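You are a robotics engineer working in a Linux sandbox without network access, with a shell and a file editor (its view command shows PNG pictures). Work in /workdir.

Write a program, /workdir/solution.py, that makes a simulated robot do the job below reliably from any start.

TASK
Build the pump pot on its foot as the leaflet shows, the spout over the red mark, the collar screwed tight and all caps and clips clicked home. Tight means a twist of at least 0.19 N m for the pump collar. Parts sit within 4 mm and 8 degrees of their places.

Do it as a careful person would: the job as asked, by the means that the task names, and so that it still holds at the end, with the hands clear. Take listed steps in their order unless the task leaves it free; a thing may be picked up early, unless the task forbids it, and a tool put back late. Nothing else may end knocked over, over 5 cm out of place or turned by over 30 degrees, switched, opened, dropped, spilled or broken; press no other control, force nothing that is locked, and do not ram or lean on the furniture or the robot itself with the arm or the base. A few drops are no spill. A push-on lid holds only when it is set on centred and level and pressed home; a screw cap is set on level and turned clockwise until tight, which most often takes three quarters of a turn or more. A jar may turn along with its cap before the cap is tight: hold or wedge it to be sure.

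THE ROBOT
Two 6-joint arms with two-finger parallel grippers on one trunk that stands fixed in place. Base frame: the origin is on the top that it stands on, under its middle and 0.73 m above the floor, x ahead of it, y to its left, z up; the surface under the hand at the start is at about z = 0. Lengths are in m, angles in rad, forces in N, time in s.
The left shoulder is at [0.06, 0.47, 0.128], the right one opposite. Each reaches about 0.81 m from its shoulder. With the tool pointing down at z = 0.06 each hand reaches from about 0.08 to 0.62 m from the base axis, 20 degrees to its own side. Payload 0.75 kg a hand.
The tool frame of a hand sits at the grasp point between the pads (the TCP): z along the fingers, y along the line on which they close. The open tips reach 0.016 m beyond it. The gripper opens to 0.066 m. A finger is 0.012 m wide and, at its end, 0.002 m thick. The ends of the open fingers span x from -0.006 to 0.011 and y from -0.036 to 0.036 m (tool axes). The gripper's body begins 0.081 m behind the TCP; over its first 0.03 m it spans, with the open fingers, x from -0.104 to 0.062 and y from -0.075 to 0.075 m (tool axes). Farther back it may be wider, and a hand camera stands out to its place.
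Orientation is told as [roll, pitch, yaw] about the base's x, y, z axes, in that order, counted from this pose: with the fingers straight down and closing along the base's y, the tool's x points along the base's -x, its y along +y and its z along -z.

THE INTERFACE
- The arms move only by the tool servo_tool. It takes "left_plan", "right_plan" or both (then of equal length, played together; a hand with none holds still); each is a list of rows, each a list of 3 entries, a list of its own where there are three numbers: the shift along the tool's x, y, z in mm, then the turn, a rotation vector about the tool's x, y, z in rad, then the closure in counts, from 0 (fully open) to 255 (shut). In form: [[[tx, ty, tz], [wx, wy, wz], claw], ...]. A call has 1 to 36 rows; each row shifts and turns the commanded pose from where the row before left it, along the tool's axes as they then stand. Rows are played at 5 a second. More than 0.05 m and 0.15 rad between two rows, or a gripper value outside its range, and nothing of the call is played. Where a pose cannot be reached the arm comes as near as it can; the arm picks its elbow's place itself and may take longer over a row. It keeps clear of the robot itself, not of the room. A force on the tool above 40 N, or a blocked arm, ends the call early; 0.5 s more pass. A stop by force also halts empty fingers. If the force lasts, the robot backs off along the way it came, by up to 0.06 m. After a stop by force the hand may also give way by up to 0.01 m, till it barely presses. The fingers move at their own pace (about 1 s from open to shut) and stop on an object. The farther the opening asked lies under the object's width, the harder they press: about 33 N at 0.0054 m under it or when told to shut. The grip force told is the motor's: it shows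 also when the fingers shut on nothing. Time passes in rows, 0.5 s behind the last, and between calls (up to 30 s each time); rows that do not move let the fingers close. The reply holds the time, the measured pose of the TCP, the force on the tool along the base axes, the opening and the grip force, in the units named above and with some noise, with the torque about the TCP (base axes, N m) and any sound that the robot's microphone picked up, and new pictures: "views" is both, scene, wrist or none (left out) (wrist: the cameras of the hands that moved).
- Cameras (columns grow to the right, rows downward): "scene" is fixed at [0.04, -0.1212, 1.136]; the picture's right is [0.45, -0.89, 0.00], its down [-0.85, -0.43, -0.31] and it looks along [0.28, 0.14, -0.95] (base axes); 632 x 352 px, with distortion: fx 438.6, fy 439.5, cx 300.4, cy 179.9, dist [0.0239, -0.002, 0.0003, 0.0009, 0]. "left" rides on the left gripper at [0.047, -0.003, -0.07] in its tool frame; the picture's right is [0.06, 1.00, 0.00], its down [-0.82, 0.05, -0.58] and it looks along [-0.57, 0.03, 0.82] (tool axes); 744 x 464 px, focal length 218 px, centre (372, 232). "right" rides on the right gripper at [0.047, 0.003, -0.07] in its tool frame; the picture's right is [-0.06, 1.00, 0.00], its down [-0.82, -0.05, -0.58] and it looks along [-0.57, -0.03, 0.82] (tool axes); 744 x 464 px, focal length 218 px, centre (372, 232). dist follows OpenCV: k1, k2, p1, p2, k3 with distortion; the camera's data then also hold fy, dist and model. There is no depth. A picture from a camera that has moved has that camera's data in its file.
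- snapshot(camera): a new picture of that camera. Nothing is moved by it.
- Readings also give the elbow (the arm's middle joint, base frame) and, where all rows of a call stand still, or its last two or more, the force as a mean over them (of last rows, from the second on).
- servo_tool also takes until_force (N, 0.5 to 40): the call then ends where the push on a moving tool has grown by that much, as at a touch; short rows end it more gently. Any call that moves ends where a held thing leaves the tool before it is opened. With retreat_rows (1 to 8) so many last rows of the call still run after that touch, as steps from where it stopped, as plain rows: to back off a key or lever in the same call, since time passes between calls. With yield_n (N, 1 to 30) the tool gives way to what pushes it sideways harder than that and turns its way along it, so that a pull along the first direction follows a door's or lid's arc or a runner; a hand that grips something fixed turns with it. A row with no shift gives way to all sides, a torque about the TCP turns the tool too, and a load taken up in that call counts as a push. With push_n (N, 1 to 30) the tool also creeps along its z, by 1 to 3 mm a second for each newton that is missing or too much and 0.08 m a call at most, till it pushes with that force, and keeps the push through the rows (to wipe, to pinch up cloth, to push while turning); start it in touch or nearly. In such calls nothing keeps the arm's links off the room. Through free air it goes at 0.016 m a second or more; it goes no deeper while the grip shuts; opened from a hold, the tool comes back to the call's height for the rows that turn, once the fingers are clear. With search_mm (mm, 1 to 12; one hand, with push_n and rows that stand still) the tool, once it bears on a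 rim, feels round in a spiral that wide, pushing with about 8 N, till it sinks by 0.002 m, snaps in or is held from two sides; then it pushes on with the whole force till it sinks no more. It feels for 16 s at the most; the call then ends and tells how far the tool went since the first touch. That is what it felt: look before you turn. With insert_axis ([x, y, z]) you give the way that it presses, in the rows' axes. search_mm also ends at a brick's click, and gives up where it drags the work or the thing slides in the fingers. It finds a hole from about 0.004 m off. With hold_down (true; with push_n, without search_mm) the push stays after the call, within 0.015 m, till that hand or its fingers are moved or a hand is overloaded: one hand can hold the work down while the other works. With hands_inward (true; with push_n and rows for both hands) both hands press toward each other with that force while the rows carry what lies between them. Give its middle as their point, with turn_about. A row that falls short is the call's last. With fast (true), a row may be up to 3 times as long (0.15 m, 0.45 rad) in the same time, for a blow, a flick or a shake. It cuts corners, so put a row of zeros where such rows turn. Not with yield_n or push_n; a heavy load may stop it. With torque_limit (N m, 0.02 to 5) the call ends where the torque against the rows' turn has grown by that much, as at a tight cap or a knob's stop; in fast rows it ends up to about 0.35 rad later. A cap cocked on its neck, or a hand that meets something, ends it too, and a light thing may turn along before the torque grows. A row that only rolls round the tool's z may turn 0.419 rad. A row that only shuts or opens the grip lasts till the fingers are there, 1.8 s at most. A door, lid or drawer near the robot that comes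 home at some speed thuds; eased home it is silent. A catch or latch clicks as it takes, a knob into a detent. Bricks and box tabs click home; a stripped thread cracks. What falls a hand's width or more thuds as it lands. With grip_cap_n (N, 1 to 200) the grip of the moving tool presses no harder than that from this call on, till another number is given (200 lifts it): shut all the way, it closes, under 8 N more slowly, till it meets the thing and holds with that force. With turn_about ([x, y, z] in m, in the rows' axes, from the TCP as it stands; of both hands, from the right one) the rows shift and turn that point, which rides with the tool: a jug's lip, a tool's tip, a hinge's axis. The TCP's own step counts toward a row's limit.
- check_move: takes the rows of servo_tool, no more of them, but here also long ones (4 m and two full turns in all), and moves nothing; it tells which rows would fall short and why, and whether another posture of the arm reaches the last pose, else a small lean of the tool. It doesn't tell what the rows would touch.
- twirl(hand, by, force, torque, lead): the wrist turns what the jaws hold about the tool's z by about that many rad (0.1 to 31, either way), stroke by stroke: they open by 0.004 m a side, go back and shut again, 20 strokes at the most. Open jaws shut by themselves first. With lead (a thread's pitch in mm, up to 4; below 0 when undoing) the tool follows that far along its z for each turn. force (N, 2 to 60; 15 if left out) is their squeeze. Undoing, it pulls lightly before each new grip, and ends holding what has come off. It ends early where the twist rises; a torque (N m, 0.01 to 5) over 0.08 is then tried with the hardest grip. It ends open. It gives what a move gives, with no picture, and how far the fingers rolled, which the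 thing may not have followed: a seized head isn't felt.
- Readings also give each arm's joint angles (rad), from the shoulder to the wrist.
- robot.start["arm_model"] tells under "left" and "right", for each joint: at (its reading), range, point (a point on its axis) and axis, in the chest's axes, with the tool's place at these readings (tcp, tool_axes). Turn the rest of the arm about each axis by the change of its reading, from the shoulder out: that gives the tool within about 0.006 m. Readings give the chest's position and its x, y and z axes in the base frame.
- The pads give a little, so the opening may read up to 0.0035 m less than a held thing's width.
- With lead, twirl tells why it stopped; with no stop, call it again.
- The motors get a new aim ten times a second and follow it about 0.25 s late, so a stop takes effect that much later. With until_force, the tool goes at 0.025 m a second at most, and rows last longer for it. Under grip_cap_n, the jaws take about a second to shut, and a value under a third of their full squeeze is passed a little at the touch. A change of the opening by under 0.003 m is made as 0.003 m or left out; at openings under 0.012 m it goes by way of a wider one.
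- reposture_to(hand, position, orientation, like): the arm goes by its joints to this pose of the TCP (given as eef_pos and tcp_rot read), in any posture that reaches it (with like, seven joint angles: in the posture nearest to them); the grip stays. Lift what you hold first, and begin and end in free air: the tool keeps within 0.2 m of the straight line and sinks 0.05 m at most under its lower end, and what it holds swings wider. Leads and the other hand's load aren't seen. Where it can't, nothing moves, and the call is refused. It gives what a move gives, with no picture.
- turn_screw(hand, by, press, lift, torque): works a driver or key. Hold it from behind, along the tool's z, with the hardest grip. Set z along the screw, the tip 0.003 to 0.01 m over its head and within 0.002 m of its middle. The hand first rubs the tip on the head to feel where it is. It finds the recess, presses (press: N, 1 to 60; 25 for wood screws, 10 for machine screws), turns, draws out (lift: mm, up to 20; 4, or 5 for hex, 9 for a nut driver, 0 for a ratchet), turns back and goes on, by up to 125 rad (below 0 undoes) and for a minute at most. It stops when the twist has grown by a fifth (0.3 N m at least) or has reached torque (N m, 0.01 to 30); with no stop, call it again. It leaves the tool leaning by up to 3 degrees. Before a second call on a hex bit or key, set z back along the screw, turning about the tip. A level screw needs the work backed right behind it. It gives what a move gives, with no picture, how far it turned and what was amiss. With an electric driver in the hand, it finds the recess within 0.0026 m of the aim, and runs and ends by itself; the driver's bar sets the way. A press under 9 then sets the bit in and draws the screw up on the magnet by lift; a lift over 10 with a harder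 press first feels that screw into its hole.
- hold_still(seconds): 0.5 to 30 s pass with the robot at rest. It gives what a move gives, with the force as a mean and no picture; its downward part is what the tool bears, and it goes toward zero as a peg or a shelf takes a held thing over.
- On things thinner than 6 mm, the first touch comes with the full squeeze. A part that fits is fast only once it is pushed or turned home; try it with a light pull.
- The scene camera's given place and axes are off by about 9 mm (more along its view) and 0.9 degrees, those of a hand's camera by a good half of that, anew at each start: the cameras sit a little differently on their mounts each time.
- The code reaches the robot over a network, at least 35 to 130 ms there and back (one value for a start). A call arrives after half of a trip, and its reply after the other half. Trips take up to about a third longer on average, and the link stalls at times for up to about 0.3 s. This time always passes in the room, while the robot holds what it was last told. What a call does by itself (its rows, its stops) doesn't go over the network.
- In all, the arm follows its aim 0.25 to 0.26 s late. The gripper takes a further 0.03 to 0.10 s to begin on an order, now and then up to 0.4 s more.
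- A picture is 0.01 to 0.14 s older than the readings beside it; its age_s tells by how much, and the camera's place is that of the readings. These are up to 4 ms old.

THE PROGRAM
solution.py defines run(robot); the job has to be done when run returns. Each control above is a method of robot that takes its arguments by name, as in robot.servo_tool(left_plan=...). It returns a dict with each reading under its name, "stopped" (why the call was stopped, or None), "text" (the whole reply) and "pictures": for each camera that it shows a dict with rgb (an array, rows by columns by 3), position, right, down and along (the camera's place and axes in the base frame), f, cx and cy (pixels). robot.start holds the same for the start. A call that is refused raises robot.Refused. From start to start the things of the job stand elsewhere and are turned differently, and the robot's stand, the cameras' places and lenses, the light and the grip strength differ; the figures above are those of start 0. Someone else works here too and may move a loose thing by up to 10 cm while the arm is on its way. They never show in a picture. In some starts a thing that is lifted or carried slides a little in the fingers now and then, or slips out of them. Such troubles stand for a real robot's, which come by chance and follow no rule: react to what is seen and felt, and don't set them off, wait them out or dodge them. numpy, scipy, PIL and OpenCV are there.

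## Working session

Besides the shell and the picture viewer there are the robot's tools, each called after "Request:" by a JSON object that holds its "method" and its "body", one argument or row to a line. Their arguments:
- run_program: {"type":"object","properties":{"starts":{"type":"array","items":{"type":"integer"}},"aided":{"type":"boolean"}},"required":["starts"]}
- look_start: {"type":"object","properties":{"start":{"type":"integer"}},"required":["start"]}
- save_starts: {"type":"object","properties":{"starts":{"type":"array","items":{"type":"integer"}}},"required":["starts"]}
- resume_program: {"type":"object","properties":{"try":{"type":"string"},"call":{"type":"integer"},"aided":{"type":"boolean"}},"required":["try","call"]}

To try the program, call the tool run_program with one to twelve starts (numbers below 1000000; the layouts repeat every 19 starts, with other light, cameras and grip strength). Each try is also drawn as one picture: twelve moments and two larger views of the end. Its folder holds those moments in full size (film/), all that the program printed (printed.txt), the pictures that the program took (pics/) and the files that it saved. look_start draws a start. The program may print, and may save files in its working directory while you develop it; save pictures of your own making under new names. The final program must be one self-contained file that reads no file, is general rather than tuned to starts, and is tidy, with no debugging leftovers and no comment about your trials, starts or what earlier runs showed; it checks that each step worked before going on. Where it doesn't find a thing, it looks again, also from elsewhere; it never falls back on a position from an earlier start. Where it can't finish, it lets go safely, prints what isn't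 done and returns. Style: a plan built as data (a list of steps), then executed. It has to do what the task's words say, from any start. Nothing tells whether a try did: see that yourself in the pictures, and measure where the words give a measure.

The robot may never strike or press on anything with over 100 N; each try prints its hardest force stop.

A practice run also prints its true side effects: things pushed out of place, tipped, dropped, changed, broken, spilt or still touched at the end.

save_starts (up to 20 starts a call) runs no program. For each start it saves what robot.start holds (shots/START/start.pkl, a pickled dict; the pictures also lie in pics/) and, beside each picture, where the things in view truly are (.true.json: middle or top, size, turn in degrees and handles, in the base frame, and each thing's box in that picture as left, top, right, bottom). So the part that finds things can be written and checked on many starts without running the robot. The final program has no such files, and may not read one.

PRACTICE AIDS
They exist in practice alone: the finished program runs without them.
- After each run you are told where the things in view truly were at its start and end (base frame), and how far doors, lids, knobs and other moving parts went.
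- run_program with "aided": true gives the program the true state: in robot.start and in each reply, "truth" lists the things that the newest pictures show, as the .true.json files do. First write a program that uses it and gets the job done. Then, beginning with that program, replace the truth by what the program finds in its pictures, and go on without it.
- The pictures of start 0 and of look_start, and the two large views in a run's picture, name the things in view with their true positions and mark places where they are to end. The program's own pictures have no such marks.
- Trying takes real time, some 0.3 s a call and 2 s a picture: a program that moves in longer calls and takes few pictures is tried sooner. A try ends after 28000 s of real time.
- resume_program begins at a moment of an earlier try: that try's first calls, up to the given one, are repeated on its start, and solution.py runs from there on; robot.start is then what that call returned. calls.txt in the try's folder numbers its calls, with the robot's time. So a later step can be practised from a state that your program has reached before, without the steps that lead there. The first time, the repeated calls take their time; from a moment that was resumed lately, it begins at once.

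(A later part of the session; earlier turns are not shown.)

```bash
cd /workdir && cat src/s4_arm.py
```

```text
# ---------------------------------------------------------------- the arms

UPPER_ARM, UPPER_BEND, FOREARM, HAND = np.hypot(0.3, 0.06), np.arctan2(0.06, 0.3), 0.3, 0.2
JOINT_LOW = np.array([-2.9, -1.7, 0.42, -2.93, 0.22, -2.93])        # the wrist is never straightened
JOINT_HIGH = np.array([2.9, 1.15, 3.0, 2.93, 2.08, 2.93])
STIFFNESS = np.array([170.0, 230.0, 300.0, 60.0, 80.0, 20.0])                       # N m / rad
FRICTION = np.array([1.5, 16, 5.5, 1.5, 5, 2]) / 1000       # how far a moving joint lags behind its aim
SAG = np.array([0, -5, 0, 2, 0, 0]) / 1000
NEAR_ENOUGH = np.array([1.5, 4, 3, 3, 3, 4]) / 1000
ROLL_PITCH_YAW_ZERO = np.diag([-1.0, 1.0, -1.0])
SPHERE = unit(np.array([p for p in np.ndindex(3, 3, 3) if p != (1, 1, 1)]) - 1.0)


def hand_balls(width):
    """Balls (x, y, z, radius) that fill the hand, with the room that each piece of it is to be given."""
    balls = [(x, y, -0.096, 0.024) for x in (-0.016, 0.016) for y in np.linspace(-0.06, 0.06, 5)]
    balls += [(0.054, 0, -0.078, 0.02), (-0.082, 0, -0.108, 0.037), (-0.045, 0, -0.12, 0.028),
              (0, 0, -0.125, 0.04), (0, 0, -0.165, 0.047), (0, 0, -0.2, 0.047)]
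    for back in (0.002, 0.007, 0.014, 0.024, 0.038, 0.054, 0.07, 0.083):
        inner, outer = 0.07 * back, min(0.44 * back + 0.0005, 0.028)
        radius = (outer - inner) / 2
        low, high = max(-0.0021 - 0.36 * back, -0.029), min(0.0083 + 0.24 * back, 0.026)
        balls += [(x, side * (width / 2 + inner + radius), 0.016 - back, radius + 0.03 * back)
                  for side in (-1, 1) for x in np.linspace(low + radius, high - radius, 3)]
    return np.array(balls)


class Arm:
    """One arm. Its joint angles q are those that it reads; poses are true ones, by way of the calibration."""

    def __init__(self, robot, side):
        self.robot, self.side = robot, side
        self.sign = -1 if side == "left" else 1
        self.shoulder = np.array([0.06, -0.47 * self.sign, 0.128])
        self.home = np.array([0.0, -0.35, 1.75, 0.0, 1.55, 0.0])
        self.errors = np.zeros(17)      # joint offsets, tilt and shift of the base, turn and shift of the camera
        self.mount = None               # the camera in the tool's frame, as the robot tells it
        self.sag, self.way = SAG.copy(), np.zeros(6)
        self.read(robot.start)
        self.aim, self.claw = self.q.copy(), 0
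        self.sounds = []

    # ---- kinematics

    def links(self, q):
        """The poses of upper arm, forearm and tool of an arm without errors."""
        q = np.moveaxis(q, -1, 0)
        upper = shift(*self.shoulder) @ turn(Z, self.sign * q[0]) @ turn(Y, q[1])
        fore = upper @ shift(0.06, 0, 0.3) @ turn(Y, q[2])
        wrist = turn(Z, self.sign * q[3]) @ turn(Y, q[4]) @ turn(Z, self.sign * q[5])
        return upper, fore, fore @ shift(z=FOREARM) @ wrist @ shift(z=HAND)

    def solve(self, T):
        """The joint angles of an arm without errors; NaN where T is out of reach."""
        wrist = T[..., :3, 3] - T[..., :3, 2] * HAND - self.shoulder
        heading = np.arctan2(wrist[..., 1], wrist[..., 0])
        cosine = ((wrist ** 2).sum(-1) - UPPER_ARM ** 2 - FOREARM ** 2) / (2 * UPPER_ARM * FOREARM)
        bend = np.arccos(np.clip(cosine, -1, 1))
        lean = (np.arctan2(norm(wrist[..., :2]), wrist[..., 2])
                - np.arctan2(FOREARM * np.sin(bend), UPPER_ARM + FOREARM * np.cos(bend)))
        M = turn(Y, -lean - bend) @ turn(Z, -heading) @ T
        roll = self.sign * np.arctan2(M[..., 1, 2], M[..., 0, 2])
        spin = self.sign * np.arctan2(M[..., 2, 1], -M[..., 2, 0])
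        q = np.stack([self.sign * heading, lean - UPPER_BEND, bend + UPPER_BEND, roll,
                      np.arccos(np.clip(M[..., 2, 2], -1, 1)), spin], -1)
        return np.where((abs(cosine) < 1)[..., None], q, np.nan)

    def base(self, errors):
        return shift(*self.shoulder) @ twist(np.r_[errors[6:8], 0, errors[8:11]]) @ shift(*-self.shoulder)

    def tool(self, q=None, errors=None):
        q, errors = self.q if q is None else q, self.errors if errors is None else errors
        return self.base(errors) @ self.links(q + errors[:6])[2]

    def lens(self, errors=None):
        """The camera in the tool's frame."""
        return self.mount @ twist((self.errors if errors is None else errors)[11:])

    def joints(self, T):
        """The joint angles that bring the tool to T; NaN where there are none."""
        q = self.solve(inv(self.base(self.errors)) @ T) - self.errors[:6]
        return np.where(((q > JOINT_LOW) & (q < JOINT_HIGH)).all(-1)[..., None], q, np.nan)

    def balls(self, q, in_hand):
        """The middles and radii of balls that fill the arm and those given in the tool's frame."""
        upper, fore, tool = (self.base(self.errors) @ link for link in self.links(q + self.errors[:6]))
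        on_upper = np.array([(0, 0, 0.12, 0.05), (0, 0, 0.19, 0.045), (0, 0, 0.25, 0.045), (0, 0, 0.3, 0.05)])
        on_fore = np.c_[np.zeros((6, 2)), np.linspace(0, 0.25, 6), (0.06, 0.05, 0.04, 0.04, 0.045, 0.045)]
        sets = ((upper, on_upper), (fore, on_fore), (tool, in_hand))
        middles = [balls[:, :3] @ np.swapaxes(T[..., :3, :3], -1, -2) + T[..., None, :3, 3] for T, balls in sets]
        return np.concatenate(middles, -2), np.concatenate([balls[:, 3] for _, balls in sets])

    def give(self, point, wrench):
        """How far the aim has to lie beyond the joints for the tool to exert a torque and force at a point."""
        T = self.tool()
        motions = [untwist(shift(*-point) @ self.tool(self.q + step) @ inv(T) @ shift(*point)) / 1e-4
                   for step in np.eye(6) * 1e-4]
        return np.array(motions) @ wrench / STIFFNESS

    # ---- motion

    def read(self, reply):
        rotation = Rotation.from_euler("xyz", reply[self.side + "_tcp_rot"]).as_matrix() @ ROLL_PITCH_YAW_ZERO
        coarse = np.array(reply[self.side + "_joint angles"])[[0, 1, 3, 4, 5, 6]]
        fine = self.solve(pose(rotation, reply[self.side + "_eef_pos"]))
        self.q = fine if abs(fine - coarse).max() < 0.03 else coarse
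        self.width = reply[self.side + "_width"]
        self.force = np.array(reply[self.side + "_force"])
        self.torque = np.array(reply[self.side + "_ft_torque"])

    def play(self, aims, **options):
        """Sends the motors through a list of joint aims, one row each unless they lie too far apart."""
        qs = [self.aim]
        for aim in aims:
            step = abs(aim - qs[-1])
            count = int(max(step.sum() / 0.14, step @ [0.8, 0.8, 0.5, 0.2, 0.2, 0] / 0.048)) + 1
            move = untwist(inv(self.links(qs[-1])[2]) @ self.links(aim)[2])
            if norm(move[:3]) < 0.145 and norm(move[3:]) < 0.048 and step.max() < 0.16:
                count = 1
            qs.extend(np.linspace(qs[-1], aim, count + 1)[1:])
        poses = self.links(np.array(qs))[2]
        moves = [untwist(inv(a) @ b) for a, b in zip(poses, poses[1:])]
        rows = [[(move[3:] * 1000).tolist(), move[:3].tolist(), self.claw] for move in moves]
        for first in range(0, len(rows), 36):
            plan = {self.side + "_plan": rows[first:first + 36]}
            if len(rows) > 4 and "hand would fall short" in self.robot.check_move(**plan)["text"]:
                raise Trouble(f"the {self.side} arm cannot go that way")
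            reply = self.robot.servo_tool(**plan, **options)
            self.read(reply)
            self.aim = qs[min(first + 36, len(rows))]
            self.sounds += [line for line in reply["text"].splitlines() if line.startswith("heard")]
            if reply["stopped"]:
                self.aim = self.q.copy()
                raise Trouble(f"the {self.side} arm was stopped: {reply['stopped']}")
            if "out of reach" in reply["text"] or abs(self.q - self.aim).max() > 0.15:
                self.aim = self.q + self.sag + self.way * FRICTION
                raise Trouble(f"the {self.side} arm did not get where it was sent")
        return reply

    def travel(self, waypoints, pace=1.0):
        """Goes through joint angles, gently at both ends, leading each joint by the lag of its friction."""
        path = np.vstack([np.linspace(a, b, 21)[:-1] for a, b in zip([self.q] + waypoints, waypoints)] + waypoints[-1:])
        tools = self.links(path)[2]
        effort = np.maximum(norm(np.diff(tools[:, :3, 3], axis=0)) / 0.04, norm(np.diff(path, axis=0)) / 0.13) / pace
        done = np.r_[0, np.cumsum(effort + 1e-9)]
        count = int(done[-1] + min(done[-1] * 2, 3)) + 1
        speed = np.minimum(np.minimum(np.arange(count) + 1, np.arange(count, 0, -1) * 0.7), 3)
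        marks = np.cumsum(speed) / speed.sum() * done[-1]
        qs = np.array([np.interp(marks, done, column) for column in path.T]).T
        aims = []
        for before, q in zip(np.vstack([self.q, qs]), qs):
            self.way = np.where(abs(q - before) > NEAR_ENOUGH / count, np.sign(q - before), self.way)
            aims.append(q + self.sag + self.way * FRICTION)
        self.play(aims)
        self.learn(qs[-1], 0.4)

    def learn(self, wanted, gain):
        self.sag = np.clip(self.sag + gain * np.clip(wanted - self.q, -0.008, 0.008), SAG - 0.035, SAG + 0.035)

    def reach(self, T):
        q = self.joints(T)
        if np.isnan(q).any():
            raise Trouble(f"the {self.side} arm cannot reach that far")
        return q

    def glide(self, T, pace=0.5):
        """Moves the tool to T along a straight line."""
        start = self.tool()
        move = untwist(inv(start) @ T)
        count = int(max(norm(move[3:]) / 0.015, norm(move[:3]) / 0.1)) + 1
        qs = [self.reach(start @ twist(move * (k + 1) / count)) for k in range(count)]
        if abs(np.diff([self.q] + qs, axis=0)).max() > 0.8:
            raise Trouble(f"the {self.side} wrist would have to swing round")
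        self.travel(qs, pace)

    def nudge(self, T, gain=0.5, beyond=0.0):
        """One small step toward T; in free air it learns how the joints sag."""
        wanted = self.reach(T)
        moving = abs(wanted - self.q) > NEAR_ENOUGH
        self.way = np.where(moving, np.sign(wanted - self.q), self.way)
        self.play([wanted + self.sag + self.way * FRICTION + beyond])
        self.learn(wanted, gain * (moving | (FRICTION < 0.003)))

    def settle(self, T, point=PAD, within=0.0005, tries=8):
        """Nudges till a point of the tool lies where it does at T."""
        for attempt in range(tries):
            now = self.tool()
            miss = apply(T, point) - apply(now, point)
            if max(norm(miss * [1, 1, 0.4]), 0.06 * norm(untwist(inv(now) @ T)[:3])) < within * (1 + attempt / 8):
                break
            self.nudge(T)

    def jaws(self, width):
        self.claw = int(np.clip(round(255 * (1 - width / FULL_OPEN)), 0, 255))
        self.play([self.aim])
```

```bash
cd /workdir && cat src/s5_plan.py
```

```text
# ---------------------------------------------------------------- where things are, and ways between them

BACK_OFF = 0.055        # how far behind a grasp the hand comes in from and goes back to
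STROKE = 5              # the length of a stroke round the collar, in 24ths of a turn
MAST = Shape([(0, 0), (50, 0), (50, 50), (42, 62), (38, 105), (0, 105)],
             [box(-26, 26, -26, 26, 95, 96) + box(-260, -100, -60, 60, 699, 700)])
ARM_BASE = Shape([(0, 0), (105, 0), (105, 22), (75, 22), (75, 85), (62, 185), (0, 185)])
LEAFLET = Shape(blocks=[[(x, y, z) for x, z in ((6, 124), (6, 142), (155, 400), (210, 400), (210, 124)) for y in (-224, 224)]])
ROOM = Shape(blocks=[box(205, 400, -1200, 1200, 0, 900), box(95, 210, -600, 560, 0, 80), box(-70, 210, -1200, -655, 0, 450),
                     box(-700, 0, -1200, -745, 0, 300), box(-195, -135, -750, -660, 0, 145),
                     box(-700, 210, 610, 1200, 0, 400)])      # wall, cartons and the neighbours' things, from the shelf


@dataclass
class Hold:
    """A way to hold a part at one place."""
    arm: Arm
    start: np.ndarray       # the pose of the part
    grasp: np.ndarray       # the tool in the part's frame
    width: float
    cost: float


def opening_for(width, room=0.018):
    return min(width + room, FULL_OPEN)


def best_of(costs, count):
    """The indices of the lowest finite costs."""
    return [np.unravel_index(k, costs.shape) for k in costs.argsort(None)[:count] if np.isfinite(costs.flat[k])]


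class Scene:
    def __init__(self, arms):
        self.arms = arms
        self.at = {}        # the pose of each thing that is known and in no hand
        self.held = {}      # arm: (name of the part, the tool in the part's frame)

    def other(self, arm):
        return self.arms[arm is self.arms[0]]

    def things(self, but=()):
        return [(PARTS[name].shape, T) for name, T in self.at.items() if name not in but]

    def fixtures(self):
        bases = [(ARM_BASE, shift(*(arm.shoulder + arm.errors[8:11])[:2])) for arm in self.arms]
        return bases + [(MAST, shift()), (ROOM, self.at["shelf"]), (LEAFLET, self.at["shelf"])]

    def load(self, arm):
        """Balls in the tool's frame for the hand as it is, with what it holds."""
        balls = hand_balls(arm.width)
        if arm in self.held:
            name, grasp = self.held[arm]
            points = apply(inv(grasp), PARTS[name].shape.points)
            balls = np.vstack([balls, np.c_[points, np.zeros(len(points))]])
        return balls

    def clearance(self, arm, q, in_hand, things=None, mind_other=True, most=0.03):
        """The gap between an arm and all else for each row of joint angles, as far as it is under most."""
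        middles, radii = arm.balls(q, in_hand)
        gaps = np.minimum(middles[..., 2] - radii, most)
        gaps[:, :4] = most
        corner0, corner1 = middles.min((0, 1)), middles.max((0, 1))
        for shape, T in self.fixtures() + (self.things() if things is None else things):
            middle = apply(T, shape.middle)
            if norm(middle - np.clip(middle, corner0, corner1)) < shape.radius + most + 0.06:
                local = apply(inv(T), middles)
                near = np.maximum(shape.low - local, local - shape.high).max(-1) < radii + most
                near[:, :4] &= shape is not ARM_BASE
                gaps[near] = np.minimum(gaps[near], shape.distance(local[near]) - radii[np.nonzero(near)[1]])
        own = norm(middles[:, 10:, None] - middles[:, None, :3]).min(-1) - radii[10:] - 0.04
        gaps[:, 10:] = np.minimum(gaps[:, 10:], own)
        if mind_other:
            other = self.other(arm)
            centres, sizes = other.balls(other.q, self.load(other))
            near = norm(centres - np.clip(centres, corner0, corner1)) < sizes + most + 0.06
            for centre, size in zip(centres[near], sizes[near]):
                gaps = np.minimum(gaps, norm(middles - centre) - radii - size)
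        return gaps.min(1)

    def route(self, arm, goal, margin=0.02):
        """Waypoints from where the arm is to the goal that keep clear of everything."""
        in_hand = self.load(arm)
        ends = np.array([arm.q, goal])
        end_gaps = self.clearance(arm, ends, in_hand)
        end_tools = arm.tool(ends)

        def is_clear(waypoints):
            legs = zip([arm.q] + waypoints, waypoints)
            path = np.vstack([np.linspace(a, b, int(abs(a - b) @ [3, 3, 2, 1, 1, 1] / 0.15) + 2) for a, b in legs])
            away = norm(arm.tool(path)[:, None, :3, 3] - end_tools[:, :3, 3])
            needed = np.minimum((end_gaps - 0.002 + 0.15 * away).min(1), margin)
            return all((self.clearance(arm, path[k::3], in_hand) > needed[k::3]).all()
                       for k in range(min(3, len(path))))

        if is_clear([goal]):
            return [goal]
        for attempt in range(250):
            wild = min(attempt / 50, 1.0)
            vias = []
            for T in end_tools:
                inward = unit((arm.shoulder - T[:3, 3]) * [1, 1, 0])
                move = (UP * RANDOM.uniform(0, 0.1 + 0.2 * wild) + inward * RANDOM.uniform(0, 0.15 * wild)
                        + RANDOM.normal(0, 0.05 * wild, 3) * [1, 1, 0])
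                via = arm.joints(shift(*move) @ T)
                vias += [] if np.isnan(via).any() else [via]
            if attempt > 15 and attempt % 2:
                between = np.mean(vias if len(vias) == 2 else ends, axis=0)
                share = RANDOM.uniform(0.2, 1)
                vias.insert(1, between + share * (arm.home - between) * [RANDOM.uniform(), 1, 1, 1, 1, 0])
            if is_clear(vias + [goal]):
                return vias + [goal]
        raise Trouble(f"the {arm.side} arm has no free way")

    def rate(self, arm, tools, width, rise, things, slack=0.0):
        """The cost of each tool pose, with the ways from it back along the fingers and straight up."""
        flat = tools.reshape(-1, 4, 4)
        qs = arm.joints(np.array([flat, flat @ shift(z=-BACK_OFF), shift(z=rise) @ flat, flat @ shift(z=-0.02),
                                  shift(z=rise / 2) @ flat]))
        q = qs[0]
        strain = (3 * np.exp(-(qs[..., 4] / 0.3) ** 2) + 2 * np.exp((JOINT_LOW[2] - qs[..., 2]) / 0.25)).max(0)
        cost = strain + 0.15 * q[:, 3] ** 2 + 0.04 * q[:, 5] ** 2 + 5 * np.maximum(abs(qs - q).max((0, 2)) - 0.6, 0)
        cost, gap = np.nan_to_num(cost, nan=np.inf), np.full(len(q), np.inf)
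        for station in qs:
            live = np.isfinite(cost) & (gap > 0)
            if live.any():
                gap[live] = np.minimum(gap[live], slack + self.clearance(arm, station[live], hand_balls(width),
                                                                         things, False, 0.012))
        return np.where(gap > 0, cost + 0.004 / (abs(gap) + 0.002), np.inf).reshape(tools.shape[:-2])

    def rate_grasps(self, arm, name, T, rise, room):
        """The cost of each grasp of a part at T, with the fingers that much wider than the part."""
        part = PARTS[name]
        costs = np.empty(part.grasps.shape[:2])
        things = self.things([name]) + [(part.shape, T)]
        for width in np.unique(part.widths):
            kinds = part.widths == width
            costs[kinds] = self.rate(arm, T @ part.grasps[kinds], opening_for(width, room), rise, things)
        return costs + 0.6 * part.pitches[:, None] ** 2

    def best_hold(self, name, arm, start, taking, setting):
        """The cheapest grasp that does at both ends, by their costs."""
        part = PARTS[name]
        total = taking + (setting if part.keyed else setting.min(1, keepdims=True))
        kind, spin = np.unravel_index(total.argmin(), total.shape)
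        return Hold(arm, start, part.grasps[kind, spin], part.widths[kind], total[kind, spin])

    def screwing_holds(self):
        """A grasp on the tower, and one on the collar for the other hand from which it is free to make a stroke."""
        shoulder, collar = self.at["shoulder"], self.at["collar"]
        tower, part, pairs = PARTS["tower"], PARTS["collar"], []
        for arm in self.arms:
            helper = self.other(arm)
            holding = self.rate(helper, shoulder @ tower.grasps, FULL_OPEN, 0.0, self.things())
            turning = self.rate_grasps(arm, "collar", collar, 0.04, 0.006)
            turning = np.max([np.roll(turning, k, 1) for k in range(STROKE + 1)], 0)
            for kind, spin in best_of(turning, 12):
                grasps = part.grasps[kind, np.arange(spin, spin - STROKE - 1, -1)]
                qs = arm.joints(collar @ grasps)
                if not abs(np.diff(qs, axis=0)).max() < 0.8:
                    continue
                middles, radii = arm.balls(qs, hand_balls(FULL_OPEN))
                for index in best_of(holding, 30):
                    centres, sizes = helper.balls(helper.joints(shoulder @ tower.grasps[index]), hand_balls(FULL_OPEN))
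                    gap = (norm(middles[:, :, None] - centres) - radii[:, None] - sizes).min()
                    if gap > 0.004:
                        pairs.append((turning[kind, spin] + holding[index] + 0.02 / gap,
                                      Hold(helper, shoulder, tower.grasps[index], tower.widths[0], holding[index]),
                                      Hold(arm, collar, grasps[0], part.widths[0], turning[kind, spin])))
        if not pairs:
            raise Trouble("the hands have no room to screw the collar on")
        return min(pairs, key=lambda pair: pair[0])[1:]

    def free_spots(self, name, rest, count):
        """Poses in which the part can be put on the table, with room round it, where both arms reach."""
        part = PARTS[name]
        spots = np.c_[RANDOM.uniform((0.12, -0.3), (0.42, 0.3), (600, 2)), np.full(600, 0.006)]
        angles = RANDOM.uniform(0, 2 * np.pi, 600)
        outline = apply(rest, part.shape.points[::len(part.shape.points) // 40 + 1])
        points = (outline @ turn(Z, -angles)[:, :3, :3] + spots[:, None]).reshape(-1, 3)
        room = np.full(len(points), 0.05)
        for shape, T in self.fixtures() + self.things([name]):
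            near = norm(points - apply(T, shape.middle)) < shape.radius + 0.05
            room[near] = np.minimum(room[near], shape.distance(apply(inv(T), points[near])))
            if shape.radius < part.shape.radius:
                room.reshape(600, -1)[norm(spots - T[:3, 3]) < norm(outline[:, :2]).max()] = 0
        room = room.reshape(600, -1).min(1)
        order = np.argsort(0.06 * abs(spots[:, 1]) - room + RANDOM.uniform(0, 0.02, 600))
        return [shift(*spots[k, :2]) @ turn(Z, angles[k]) @ rest for k in order if room[k] > 0.01][:count]

    def next_move(self, name, goal, rise):
        """How to take a part, and where to set it down on the way if no one grasp brings it to its goal."""
        part = PARTS[name]
        taking = []
        for alike in [np.eye(4)] + [part.flip] * (part.flip is not None):
            taking += [(arm, self.at[name] @ alike, self.rate_grasps(arm, name, self.at[name] @ alike, 0.04, 0.018))
                       for arm in self.arms]

        def best_to(costs):
            return min((self.best_hold(name, arm, T, first, costs[arm]) for arm, T, first in taking),
                       key=lambda hold: hold.cost)

        setting = {arm: self.rate_grasps(arm, name, goal, rise, 0.008) for arm in self.arms}
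        hold = best_to(setting)
        best, stop = hold.cost, None
        for rest in part.rests:
            for spot in self.free_spots(name, rest, 20) if best > (4.5 if rest is part.rests[0] else 60) else []:
                there = {arm: self.rate_grasps(arm, name, spot, 0.04, 0.018) for arm in self.arms}
                first = best_to(there)
                onward = min(self.best_hold(name, arm, spot, there[arm], setting[arm]).cost for arm in self.arms)
                if 0.5 * first.cost + min(onward, 50) + 1 < best:
                    best, hold, stop = 0.5 * first.cost + min(onward, 50) + 1, first, spot
        if not np.isfinite(best):
            raise Trouble(f"no hand can take the {name}")
        self.at[name] = hold.start
        return hold, stop
```

```bash
cd /workdir && cat src/s6_survey.py; cat src/s7_job.py
```

```text
# ---------------------------------------------------------------- finding things, and calibrating by them

CELL = 0.004
GRID = np.dstack(np.meshgrid(np.arange(-0.06, 0.8, CELL), np.arange(-0.74, 0.74, CELL), indexing="ij"))
COLOURS = {     # ranges of hue, saturation and brightness, all against the table's colour
    "yellow": ((-88, -74), (0.22, 1.8), (-1.2, 0.9)),
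    "gold": ((-84, -64), (0.25, 1.8), (-1.6, 0.9)),
    "orange": ((-27, -11), (0.55, 1.5), (-1.7, 0.5)),
    "red": ((-11, 7), (0.4, 1.5), (-1.7, 0.5)),
    "blue": ((145, 168), (0.33, 1.1), (-1.3, 0.7)),
    "tan": ((-60, -40), (0.17, 0.4), (-0.8, 0.8)),
    "wood": ((-68, -48), (0.28, 0.9), (-1.2, 0.6)),
    "cream": ((-70, 25), (0.035, 0.19), (-0.8, 0.9)),
    "white": ((-999, 999), (-0.1, 0.1), (0.2, 1.3)),
    "bright": ((-999, 999), (-0.15, 0.15), (0.08, 1.5)),
    "black": ((-999, 999), (-0.14, 0.14), (-2.4, -0.35)),
    "metal": ((-999, 999), (-0.17, 0.17), (-1.2, 1.3)),
}
ARM_ERRORS = np.r_[np.full(6, 0.03), np.full(2, 0.006), np.full(3, 0.004), np.full(3, 0.01), np.full(3, 0.005)]


def shades_of(view):
    """Hue, saturation and brightness of each pixel, against those of the table nearby."""
    if view.shades is None:
        logs = np.log((view.rgb + np.float32(10)) / (view.arm.table + 10).astype(np.float32))
        warm, cool, bright = logs[..., 0] - logs[..., 1], logs[..., 2] - logs[..., 1], logs.mean(-1)
        plain = view.free * (np.hypot(warm, cool) < 0.045) * (abs(bright) < 0.55)
        light, weight = (cv2.blur(cv2.blur(a.astype(np.float32), (75, 75)), (75, 75)) for a in (bright * plain, plain))
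        view.shades = np.dstack([np.degrees(np.arctan2(cool, warm)), np.hypot(warm, cool),
                                 bright - light / (weight + 0.03)]).astype(np.float16)
    return view.shades


def likeness(shades, colour):
    """How well each pixel has that colour, from 0 to 1."""
    low, high = np.array(COLOURS[colour], np.float32).T
    squares = ((2 * shades.astype(np.float32) - low - high) / (high - low)) ** 2
    return 1 / (1 + np.square(np.square(squares)) @ np.ones(3, np.float32))


def table_colour(views):
    spots = np.c_[RANDOM.uniform((0.1, -0.35), (0.5, 0.35), (2000, 2)), np.zeros(2000)]
    pixels = [view.project(spots) for view in views]
    return np.median(np.vstack([view.sample(view.rgb, uv)[view.sees(uv)] for view, uv in zip(views, pixels)]), 0)


def evidence(view, colour):
    """A picture that is bright where a thing of that colour may be. Metal shows by its edges and glints."""
    image = likeness(shades_of(view), colour)
    if colour == "metal":
        grey = cv2.GaussianBlur(np.log(view.rgb[..., 1] + np.float32(20)), (0, 0), 0.8)
        slope = np.hypot(*np.gradient(grey))
        image = cv2.GaussianBlur(image * np.clip(slope / 0.06 - 0.15, 0, 1), (0, 0), 1.2)
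    return image


def probes(shape, rest, colour):
    """Points on top of a shape that lies in that pose, and points just beside it."""
    above = apply(inv(rest), UP / 2)
    on = shape.edges(above, shape.radius / 10)[0] if colour == "metal" else shape.wire(shape.radius / 10)
    on = RANDOM.permutation(on[~shape.hides(above, on + 0.002 * unit(above))])
    off = RANDOM.uniform(shape.low - 0.015, shape.high + 0.015, (5000, 3))
    off = apply(rest, off[abs(shape.distance(off) - 0.012) < 0.004])
    off = off[(off[:, 2] > 0) & ~shape.hides(above * 10, apply(inv(rest), off * [1, 1, 0]))]
    return apply(rest, on[:80]), off[:80]


def score_maps(views, colour, patterns):
    """For each pattern of probes, at each cell of the grid: how much more evidence there is on them than off."""
    images = [np.dstack([evidence(view, colour) * view.free, view.free]).astype(np.float32) for view in views]
    layers = {}

    def layer(k):
        total = np.zeros(GRID.shape, np.float32)
        plane = np.array([[0, CELL, GRID[0, 0, 0]], [CELL, 0, GRID[0, 0, 1]], [0, 0, k * CELL], [0, 0, 1]])
        for view, image in zip(views, images):
            lens = np.array([[view.f, 0, view.centre[0]], [0, view.f, view.centre[1]], [0, 0, 1]])
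            H = lens @ inv(view.T)[:3] @ plane
            depth = H[2, 0] * np.arange(GRID.shape[1]) + H[2, 1] * np.arange(len(GRID))[:, None] + H[2, 2]
            weight = (depth > 0.03) / (1 + (depth / 0.4) ** 2)
            total += cv2.warpPerspective(image, H, GRID.shape[1::-1], flags=cv2.WARP_INVERSE_MAP) * weight[..., None]
        return total[..., 0] / (total[..., 1] + 0.15)

    def mean_at(points):
        total = 0
        for i, j, k in np.rint(points / CELL).astype(int):
            layers[k] = layers[k] if k in layers else layer(k)
            total = total + np.roll(layers[k], (-i, -j), (0, 1))
        return total / len(points)

    return np.array([mean_at(on) - mean_at(off) for on, off in patterns])


def best_views(views, shape, T, count=4):
    """The pictures that show most of a shape at T."""
    points = apply(T, shape.points)
    worth = [view.sees(view.project(points)).mean() ** 2 / (0.1 + norm(view.T[:3, 3] - points.mean(0))) for view in views]
    return [views[k] for k in np.argsort(worth)[::-1][:count] if worth[k] > 0.1]


def colour_share(part, T, views, others=()):
    """How much of what shows of a part at T has the part's colour."""
    shares = [np.zeros(15)]
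    for view in views:
        _, uv, normals, _ = view.outline(part.shape, T, others)
        if len(uv):
            inside = uv[:, None] + normals[:, None] * np.array([[-2.5], [-1], [0.5]])
            shares.append(likeness(view.pick(shades_of(view), inside), part.colour).max(1))
    return np.concatenate(shares).mean()


def search(name, views, region):
    """Looks for a part on those cells of the grid that the region holds; gives the fits, the best first."""
    part = PARTS[name]
    spins = [turn(Z, np.arange(24 if tilt_of(rest) > 0.1 or part.spins < 3 else 1) * np.pi / 12) for rest in part.rests]
    poses, scores = [spun @ rest for rest, turns in zip(part.rests, spins) for spun in turns], 0
    for colour in (part.colour,) + part.cues:
        patterns = [probes(part.shape, rest, colour) for rest in part.rests]
        scores += region * score_maps(views, colour, [(apply(spun, on), apply(spun, off))
                                                      for (on, off), turns in zip(patterns, spins) for spun in turns])
    fits, top, play = [], scores.max(), 0.003 + 0.08 * part.shape.radius
    while len(fits) < 30 and scores.max() > 0.45 * top > 0:
        if len(fits) > 5 and max(found.match * found.colour for found in fits) > 0.45:
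            break
        k, i, j = np.unravel_index(scores.argmax(), scores.shape)
        T = shift(*GRID[i, j]) @ poses[k]
        found = fit(part.shape, T, best_views(views, part.shape, T), [0.01, 0.01, 0.13, play, play, 0.001])
        found.colour, found.score = colour_share(part, found.T, best_views(views, part.shape, T)), scores.max()
        fits.append(found)
        alike = [norm(untwist(inv(poses[k]) @ other)[:3]) < 0.3 for other in poses]
        scores[np.array(alike)[:, None, None] & (norm(GRID - GRID[i, j]) < 2.5 * play)] = 0
    return sorted(fits, key=lambda found: -found.match * found.colour * found.score ** 0.5)


def calibrate(arms, sightings, blur):
    """Finds the errors of the arms, and the places of things, that explain where the things show in the pictures.

    A sighting is (view, name, point, pixel); the point of a fingertip, which has no name, is in the tool's frame.
    """
    names = sorted({name for _, name, _, _ in sightings if name})
    groups = []
    for arm in arms:
        own = [(view.q, names.index(name) if name else -1, point, (pixel - view.centre) / view.f)
               for view, name, point, pixel in sightings if view.arm is arm]
        groups.append([np.array(column) for column in zip(*own)])

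    def misses(x):
        moves = np.pad(x[34:].reshape(-1, 2), ((0, 1), (0, 1)))
        found = []
        for arm, errors, (qs, which, points, rays) in zip(arms, x[:34].reshape(2, 17), groups):
            cameras = np.where((which < 0)[:, None, None], np.eye(4), arm.tool(qs, errors)) @ arm.lens(errors)
            local = ((points + moves[which] - cameras[:, :3, 3])[:, None] @ cameras[:, :3, :3])[:, 0]
            miss = (local[:, :2] / local[:, 2:] - rays) / (blur / np.maximum(local[:, 2:], 0.15))
            found.append((miss / (1 + (miss ** 2).sum(1, keepdims=True) / 4) ** 0.4).ravel())
        return np.concatenate(found + [x[:34] / np.tile(ARM_ERRORS, 2)])

    x = least_squares(misses, np.r_[arms[0].errors, arms[1].errors, np.zeros(2 * len(names))], x_scale=0.01,
                      max_nfev=30).x
    arms[0].errors, arms[1].errors = x[:34].reshape(2, 17)
    return dict(zip(names, x[34:].reshape(-1, 2))), misses(x)[:-34].reshape(-1, 2)


# ---------------------------------------------------------------- the job

@dataclass
class Step:
    part: str
    height: float           # of its underside in the finished pot, in mm
    entry: float            # how far above that it first meets the pot
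    lift: float = 0.0       # how far above that it has to be carried, if farther
    let_go: float = 0.0     # how far above that the fingers have to let it go
    press: float = 0.0      # the force that clicks it home
    offset: float = 0.0     # from the axis toward the red mark


PLAN = [
    Step("ball ring", 8, 8),
    Step("bottom pan", 16, 16),
    Step("pivot cap", 20, 12, press=25),
    Step("liner seat", 19.5, 16),
    Step("glass liner", 38, 8),
    Step("steel jacket", 20.5, 24, lift=152),
    Step("trim band", 44, 107, let_go=102),
    Step("neck seal", 152, 20, let_go=18.5),
    Step("shoulder", 141, 10, lift=36, press=20),
    Step("riser tube", 52, 119, lift=171, let_go=52),
    Step("spout", 163.5, 10, press=25, offset=56.3),
    Step("bellows", 186.5, 37, let_go=20),
    Step("spring", 189.5, 25, lift=34, let_go=12),
    Step("push plate", 216, 7),
    Step("collar", 218, 6, lift=27),
    Step("press cap", 238, 8, press=25),
    Step("handle", 163.5, 13, press=25),
]

SEARCH = [(0, 0)] + [(r * np.cos(a), r * np.sin(a)) for r, count in ((0.0013, 5), (0.0026, 8))
                     for a in np.arange(count) * 2 * np.pi * 3 / count]
ON_TABLE = np.array([0.01, 0.01, 0.08, 0.004, 0.004, 0.0007])
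ON_POT = np.array([0.02, 0.02, 0.04, 0.002, 0.002, 0.002])
THREAD = 0.003 / (2 * np.pi)
IN_HAND = np.array([0.05, 0.08, 0.03, 0.0015, 0.0007, 0.002])


class Job:
    def __init__(self, robot):
        self.robot = robot
        self.arms = [Arm(robot, side) for side in ("left", "right")]
        self.scene = Scene(self.arms)
        for arm in self.arms:
            arm.mount = inv(arm.links(arm.q)[2]) @ View(robot.start["pictures"][arm.side]).told

    # ---- looking

    def look(self, arm):
        view = View(arm.play([arm.aim], views="wrist")["pictures"][arm.side])
        view.q, view.tool = arm.q, arm.tool()
        view.T = view.tool @ arm.lens()
        view.own = [(fingertips(arm.width + 0.001), view.tool)]
        for corners in finger_backs(arm.width).blocks:
            view.mask(apply(view.tool, corners))
        other = self.scene.other(arm)
        for middle, radius in zip(*other.balls(other.q, hand_balls(other.width))):
            view.mask(middle + SPHERE * radius)
        return view

    def go(self, arm, T):
        q = arm.joints(T)
        if np.isnan(q).any():
            raise Trouble(f"the {arm.side} arm cannot reach that far")
        arm.travel(self.scene.route(arm, q), 0.7 if arm in self.scene.held else 1.0)

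    def park(self, arm):
        if abs(arm.q - arm.home)[:3].max() > 0.1:
            arm.travel(self.scene.route(arm, arm.home))

    def locate(self, name, views, spread=ON_TABLE):
        found = fit(PARTS[name].shape, self.scene.at[name], views, spread, others=self.scene.things([name]))
        if found.match > 0.25:
            self.scene.at[name] = found.T
        return found

    def measure_hold(self, arm, view, spread=IN_HAND):
        name, grasp = self.scene.held[arm]
        found = fit(PARTS[name].shape, view.tool @ inv(grasp), [view], spread, view.tool @ shift(*PAD),
                    self.scene.things())
        if found.match > 0.25:
            self.scene.held[arm] = name, inv(found.T) @ view.tool
        return found

    # ---- handling

    def approach(self, name, hold, spread=ON_TABLE):
        arm, scene, part = hold.arm, self.scene, PARTS[name]
        arm.jaws(opening_for(hold.width))
        T = scene.at[name] @ hold.grasp
        self.go(arm, T @ shift(z=-BACK_OFF))
        before = scene.at[name]
        found = self.locate(name, [self.look(arm)], spread)
        if not part.keyed and part.spins > 2:
            scene.at[name] = scene.at[name] @ turn(Z, -yaw_of(inv(before) @ scene.at[name]))
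        T = scene.at[name] @ hold.grasp
        arm.glide(T @ shift(z=-0.022))
        arm.settle(T @ shift(z=-0.022), within=0.0015)
        arm.glide(T @ shift(z=-0.004), 0.25)
        arm.nudge(T @ shift(z=-0.002))
        arm.settle(T, within=0.0008)
        return T

    def screw(self):
        scene = self.scene
        holding, turning = scene.screwing_holds()
        helper, arm = holding.arm, turning.arm
        self.park(arm)
        self.approach("shoulder", holding, ON_POT)
        helper.jaws(0)
        self.approach("collar", turning, ON_POT)
        collar, turned, twists, tight = scene.at["collar"], 0.0, [], False

        def tool_at(angle):
            return shift(z=-THREAD * min(turned, 4 * np.pi)) @ collar @ turn(Z, -angle) @ turning.grasp

        while not tight and turned < 8 * np.pi:
            arm.jaws(0)
            angle, rise = 0.0, np.zeros(1)
            while angle < STROKE * np.pi / 12 and not tight:
                step = 0.14 if rise[-1] < 0.14 else 0.035
                angle, turned = angle + step, turned + step
                arm.nudge(tool_at(angle), 0, arm.give(collar[:3, 3], [0, 0, 0, 0, 0, -3]))
                twists.append(-arm.torque @ arm.tool()[:3, 2])
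                rise = np.array(twists) - min(np.percentile(twists, 30), 0.15)
                tight = len(rise) > 1 and rise[-2:].min() > 0.42 or len(rise) > 16 and rise[-16:].min() > 0.24
            arm.nudge(arm.tool(), 0)
            arm.jaws(FULL_OPEN)
            if not tight:
                arm.travel([arm.reach(tool_at(back)) for back in np.linspace(angle, 0, 7)[1:]])
                arm.settle(tool_at(0), within=0.0012, tries=3)
        log('screwed', turned, np.round(twists, 2).tolist())
        scene.at["collar"] = shift(z=-0.006) @ collar
        arm.glide(arm.tool() @ shift(z=-BACK_OFF), 0.3)
        helper.jaws(FULL_OPEN)
        helper.glide(helper.tool() @ shift(z=-BACK_OFF), 0.3)
        view = self.look(arm)
        self.locate("collar", [view], ON_POT)
        self.locate("shoulder", [view], ON_POT)

    def take(self, name, hold):
        arm, scene, part = hold.arm, self.scene, PARTS[name]
        self.park(scene.other(arm))
        T = self.approach(name, hold)
        arm.jaws(hold.width - part.dent)
        scene.held[arm] = name, inv(scene.at.pop(name)) @ arm.tool()
        arm.glide(shift(z=0.04) @ T, 0.25)
        self.measure_hold(arm, self.look(arm))

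    def aim_at(self, arm, goal, rise):
        """The tool pose that puts the held part at the goal, turned about its axis as suits the arm best."""
        name, grasp = self.scene.held[arm]
        part = PARTS[name]
        spins = np.arange(1 if part.keyed else part.spins) * 2 * np.pi / part.spins
        goals = goal @ turn(Z, spins)
        costs = self.scene.rate(arm, goals @ grasp, opening_for(arm.width, 0.006), rise, self.scene.things(), 0.003)
        if not np.isfinite(costs.min()):
            raise Trouble(f"the hand has no room to set the {name} down")
        return goals[costs.argmin()]

    def lower(self, arm, T, point, force, until, entry):
        """Goes straight down toward the tool pose T, pressing harder, up to the force, wherever it is held up."""
        def height():
            return (apply(arm.tool(), point) - apply(T, point))[2]

        push, arm.sounds = 0.0, []
        while height() > until + 0.0007 and push < force and not arm.sounds:
            before = height()
            wanted = max(before - 0.003, until - 0.0005)
            arm.nudge(shift(z=wanted) @ T, 0.35 * (wanted > entry),
                      arm.give(apply(arm.tool(), point), [0, 0, 0, 0, 0, -push]))
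            gained = before - height()
            push = push + 3 if gained < 0.0006 else max(push - 800 * gained, 0)
        return height()

    def set_down(self, arm, goal, entry, lift, let_go=0.0, press=0.0):
        scene = self.scene
        name = scene.held[arm][0]
        goal = self.aim_at(arm, shift(z=let_go) @ goal, lift - let_go + 0.015)
        entry -= let_go
        self.go(arm, shift(z=lift - let_go + 0.015) @ goal @ scene.held[arm][1])
        self.measure_hold(arm, self.look(arm), IN_HAND / 2)
        point = inv(scene.held[arm][1])[:3, 3]
        for aside in SEARCH:
            T = shift(*aside) @ goal @ scene.held[arm][1]
            arm.glide(shift(z=entry + 0.008) @ T, 0.25)
            arm.settle(shift(z=entry + 0.005) @ T, point, 0.0007, 4)
            left = self.lower(arm, T, point, 5, 0.0 if let_go else -0.01, entry)
            if left < max(entry - 0.004, 0.003) or arm.sounds:
                break
        if press and not arm.sounds:
            self.lower(arm, T, point, press, -0.01, 1)
        arm.nudge(arm.tool(), 0)
        arm.jaws(opening_for(arm.width, 0.008))
        scene.at[name] = shift(z=-let_go) @ goal
        del scene.held[arm]
        arm.glide(arm.tool() @ shift(z=-BACK_OFF), 0.3)
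        return self.locate(name, [self.look(arm)], [0.04, 0.04, 0.04, 0.002, 0.002, 0.003])

    def place_of(self, step):
        return self.scene.at["foot"] @ shift(0, -step.offset / 1000, step.height / 1000)

    def fit_part(self, step):
        goal, entry, let_go = self.place_of(step), step.entry / 1000, step.let_go / 1000
        lift = max(step.lift / 1000, entry)
        while True:
            hold, stop = self.scene.next_move(step.part, shift(z=let_go) @ goal, lift - let_go + 0.015)
            self.take(step.part, hold)
            if stop is None:
                return self.set_down(hold.arm, goal, entry, lift, let_go, step.press)
            self.set_down(hold.arm, stop, 0.004, 0.02)
```

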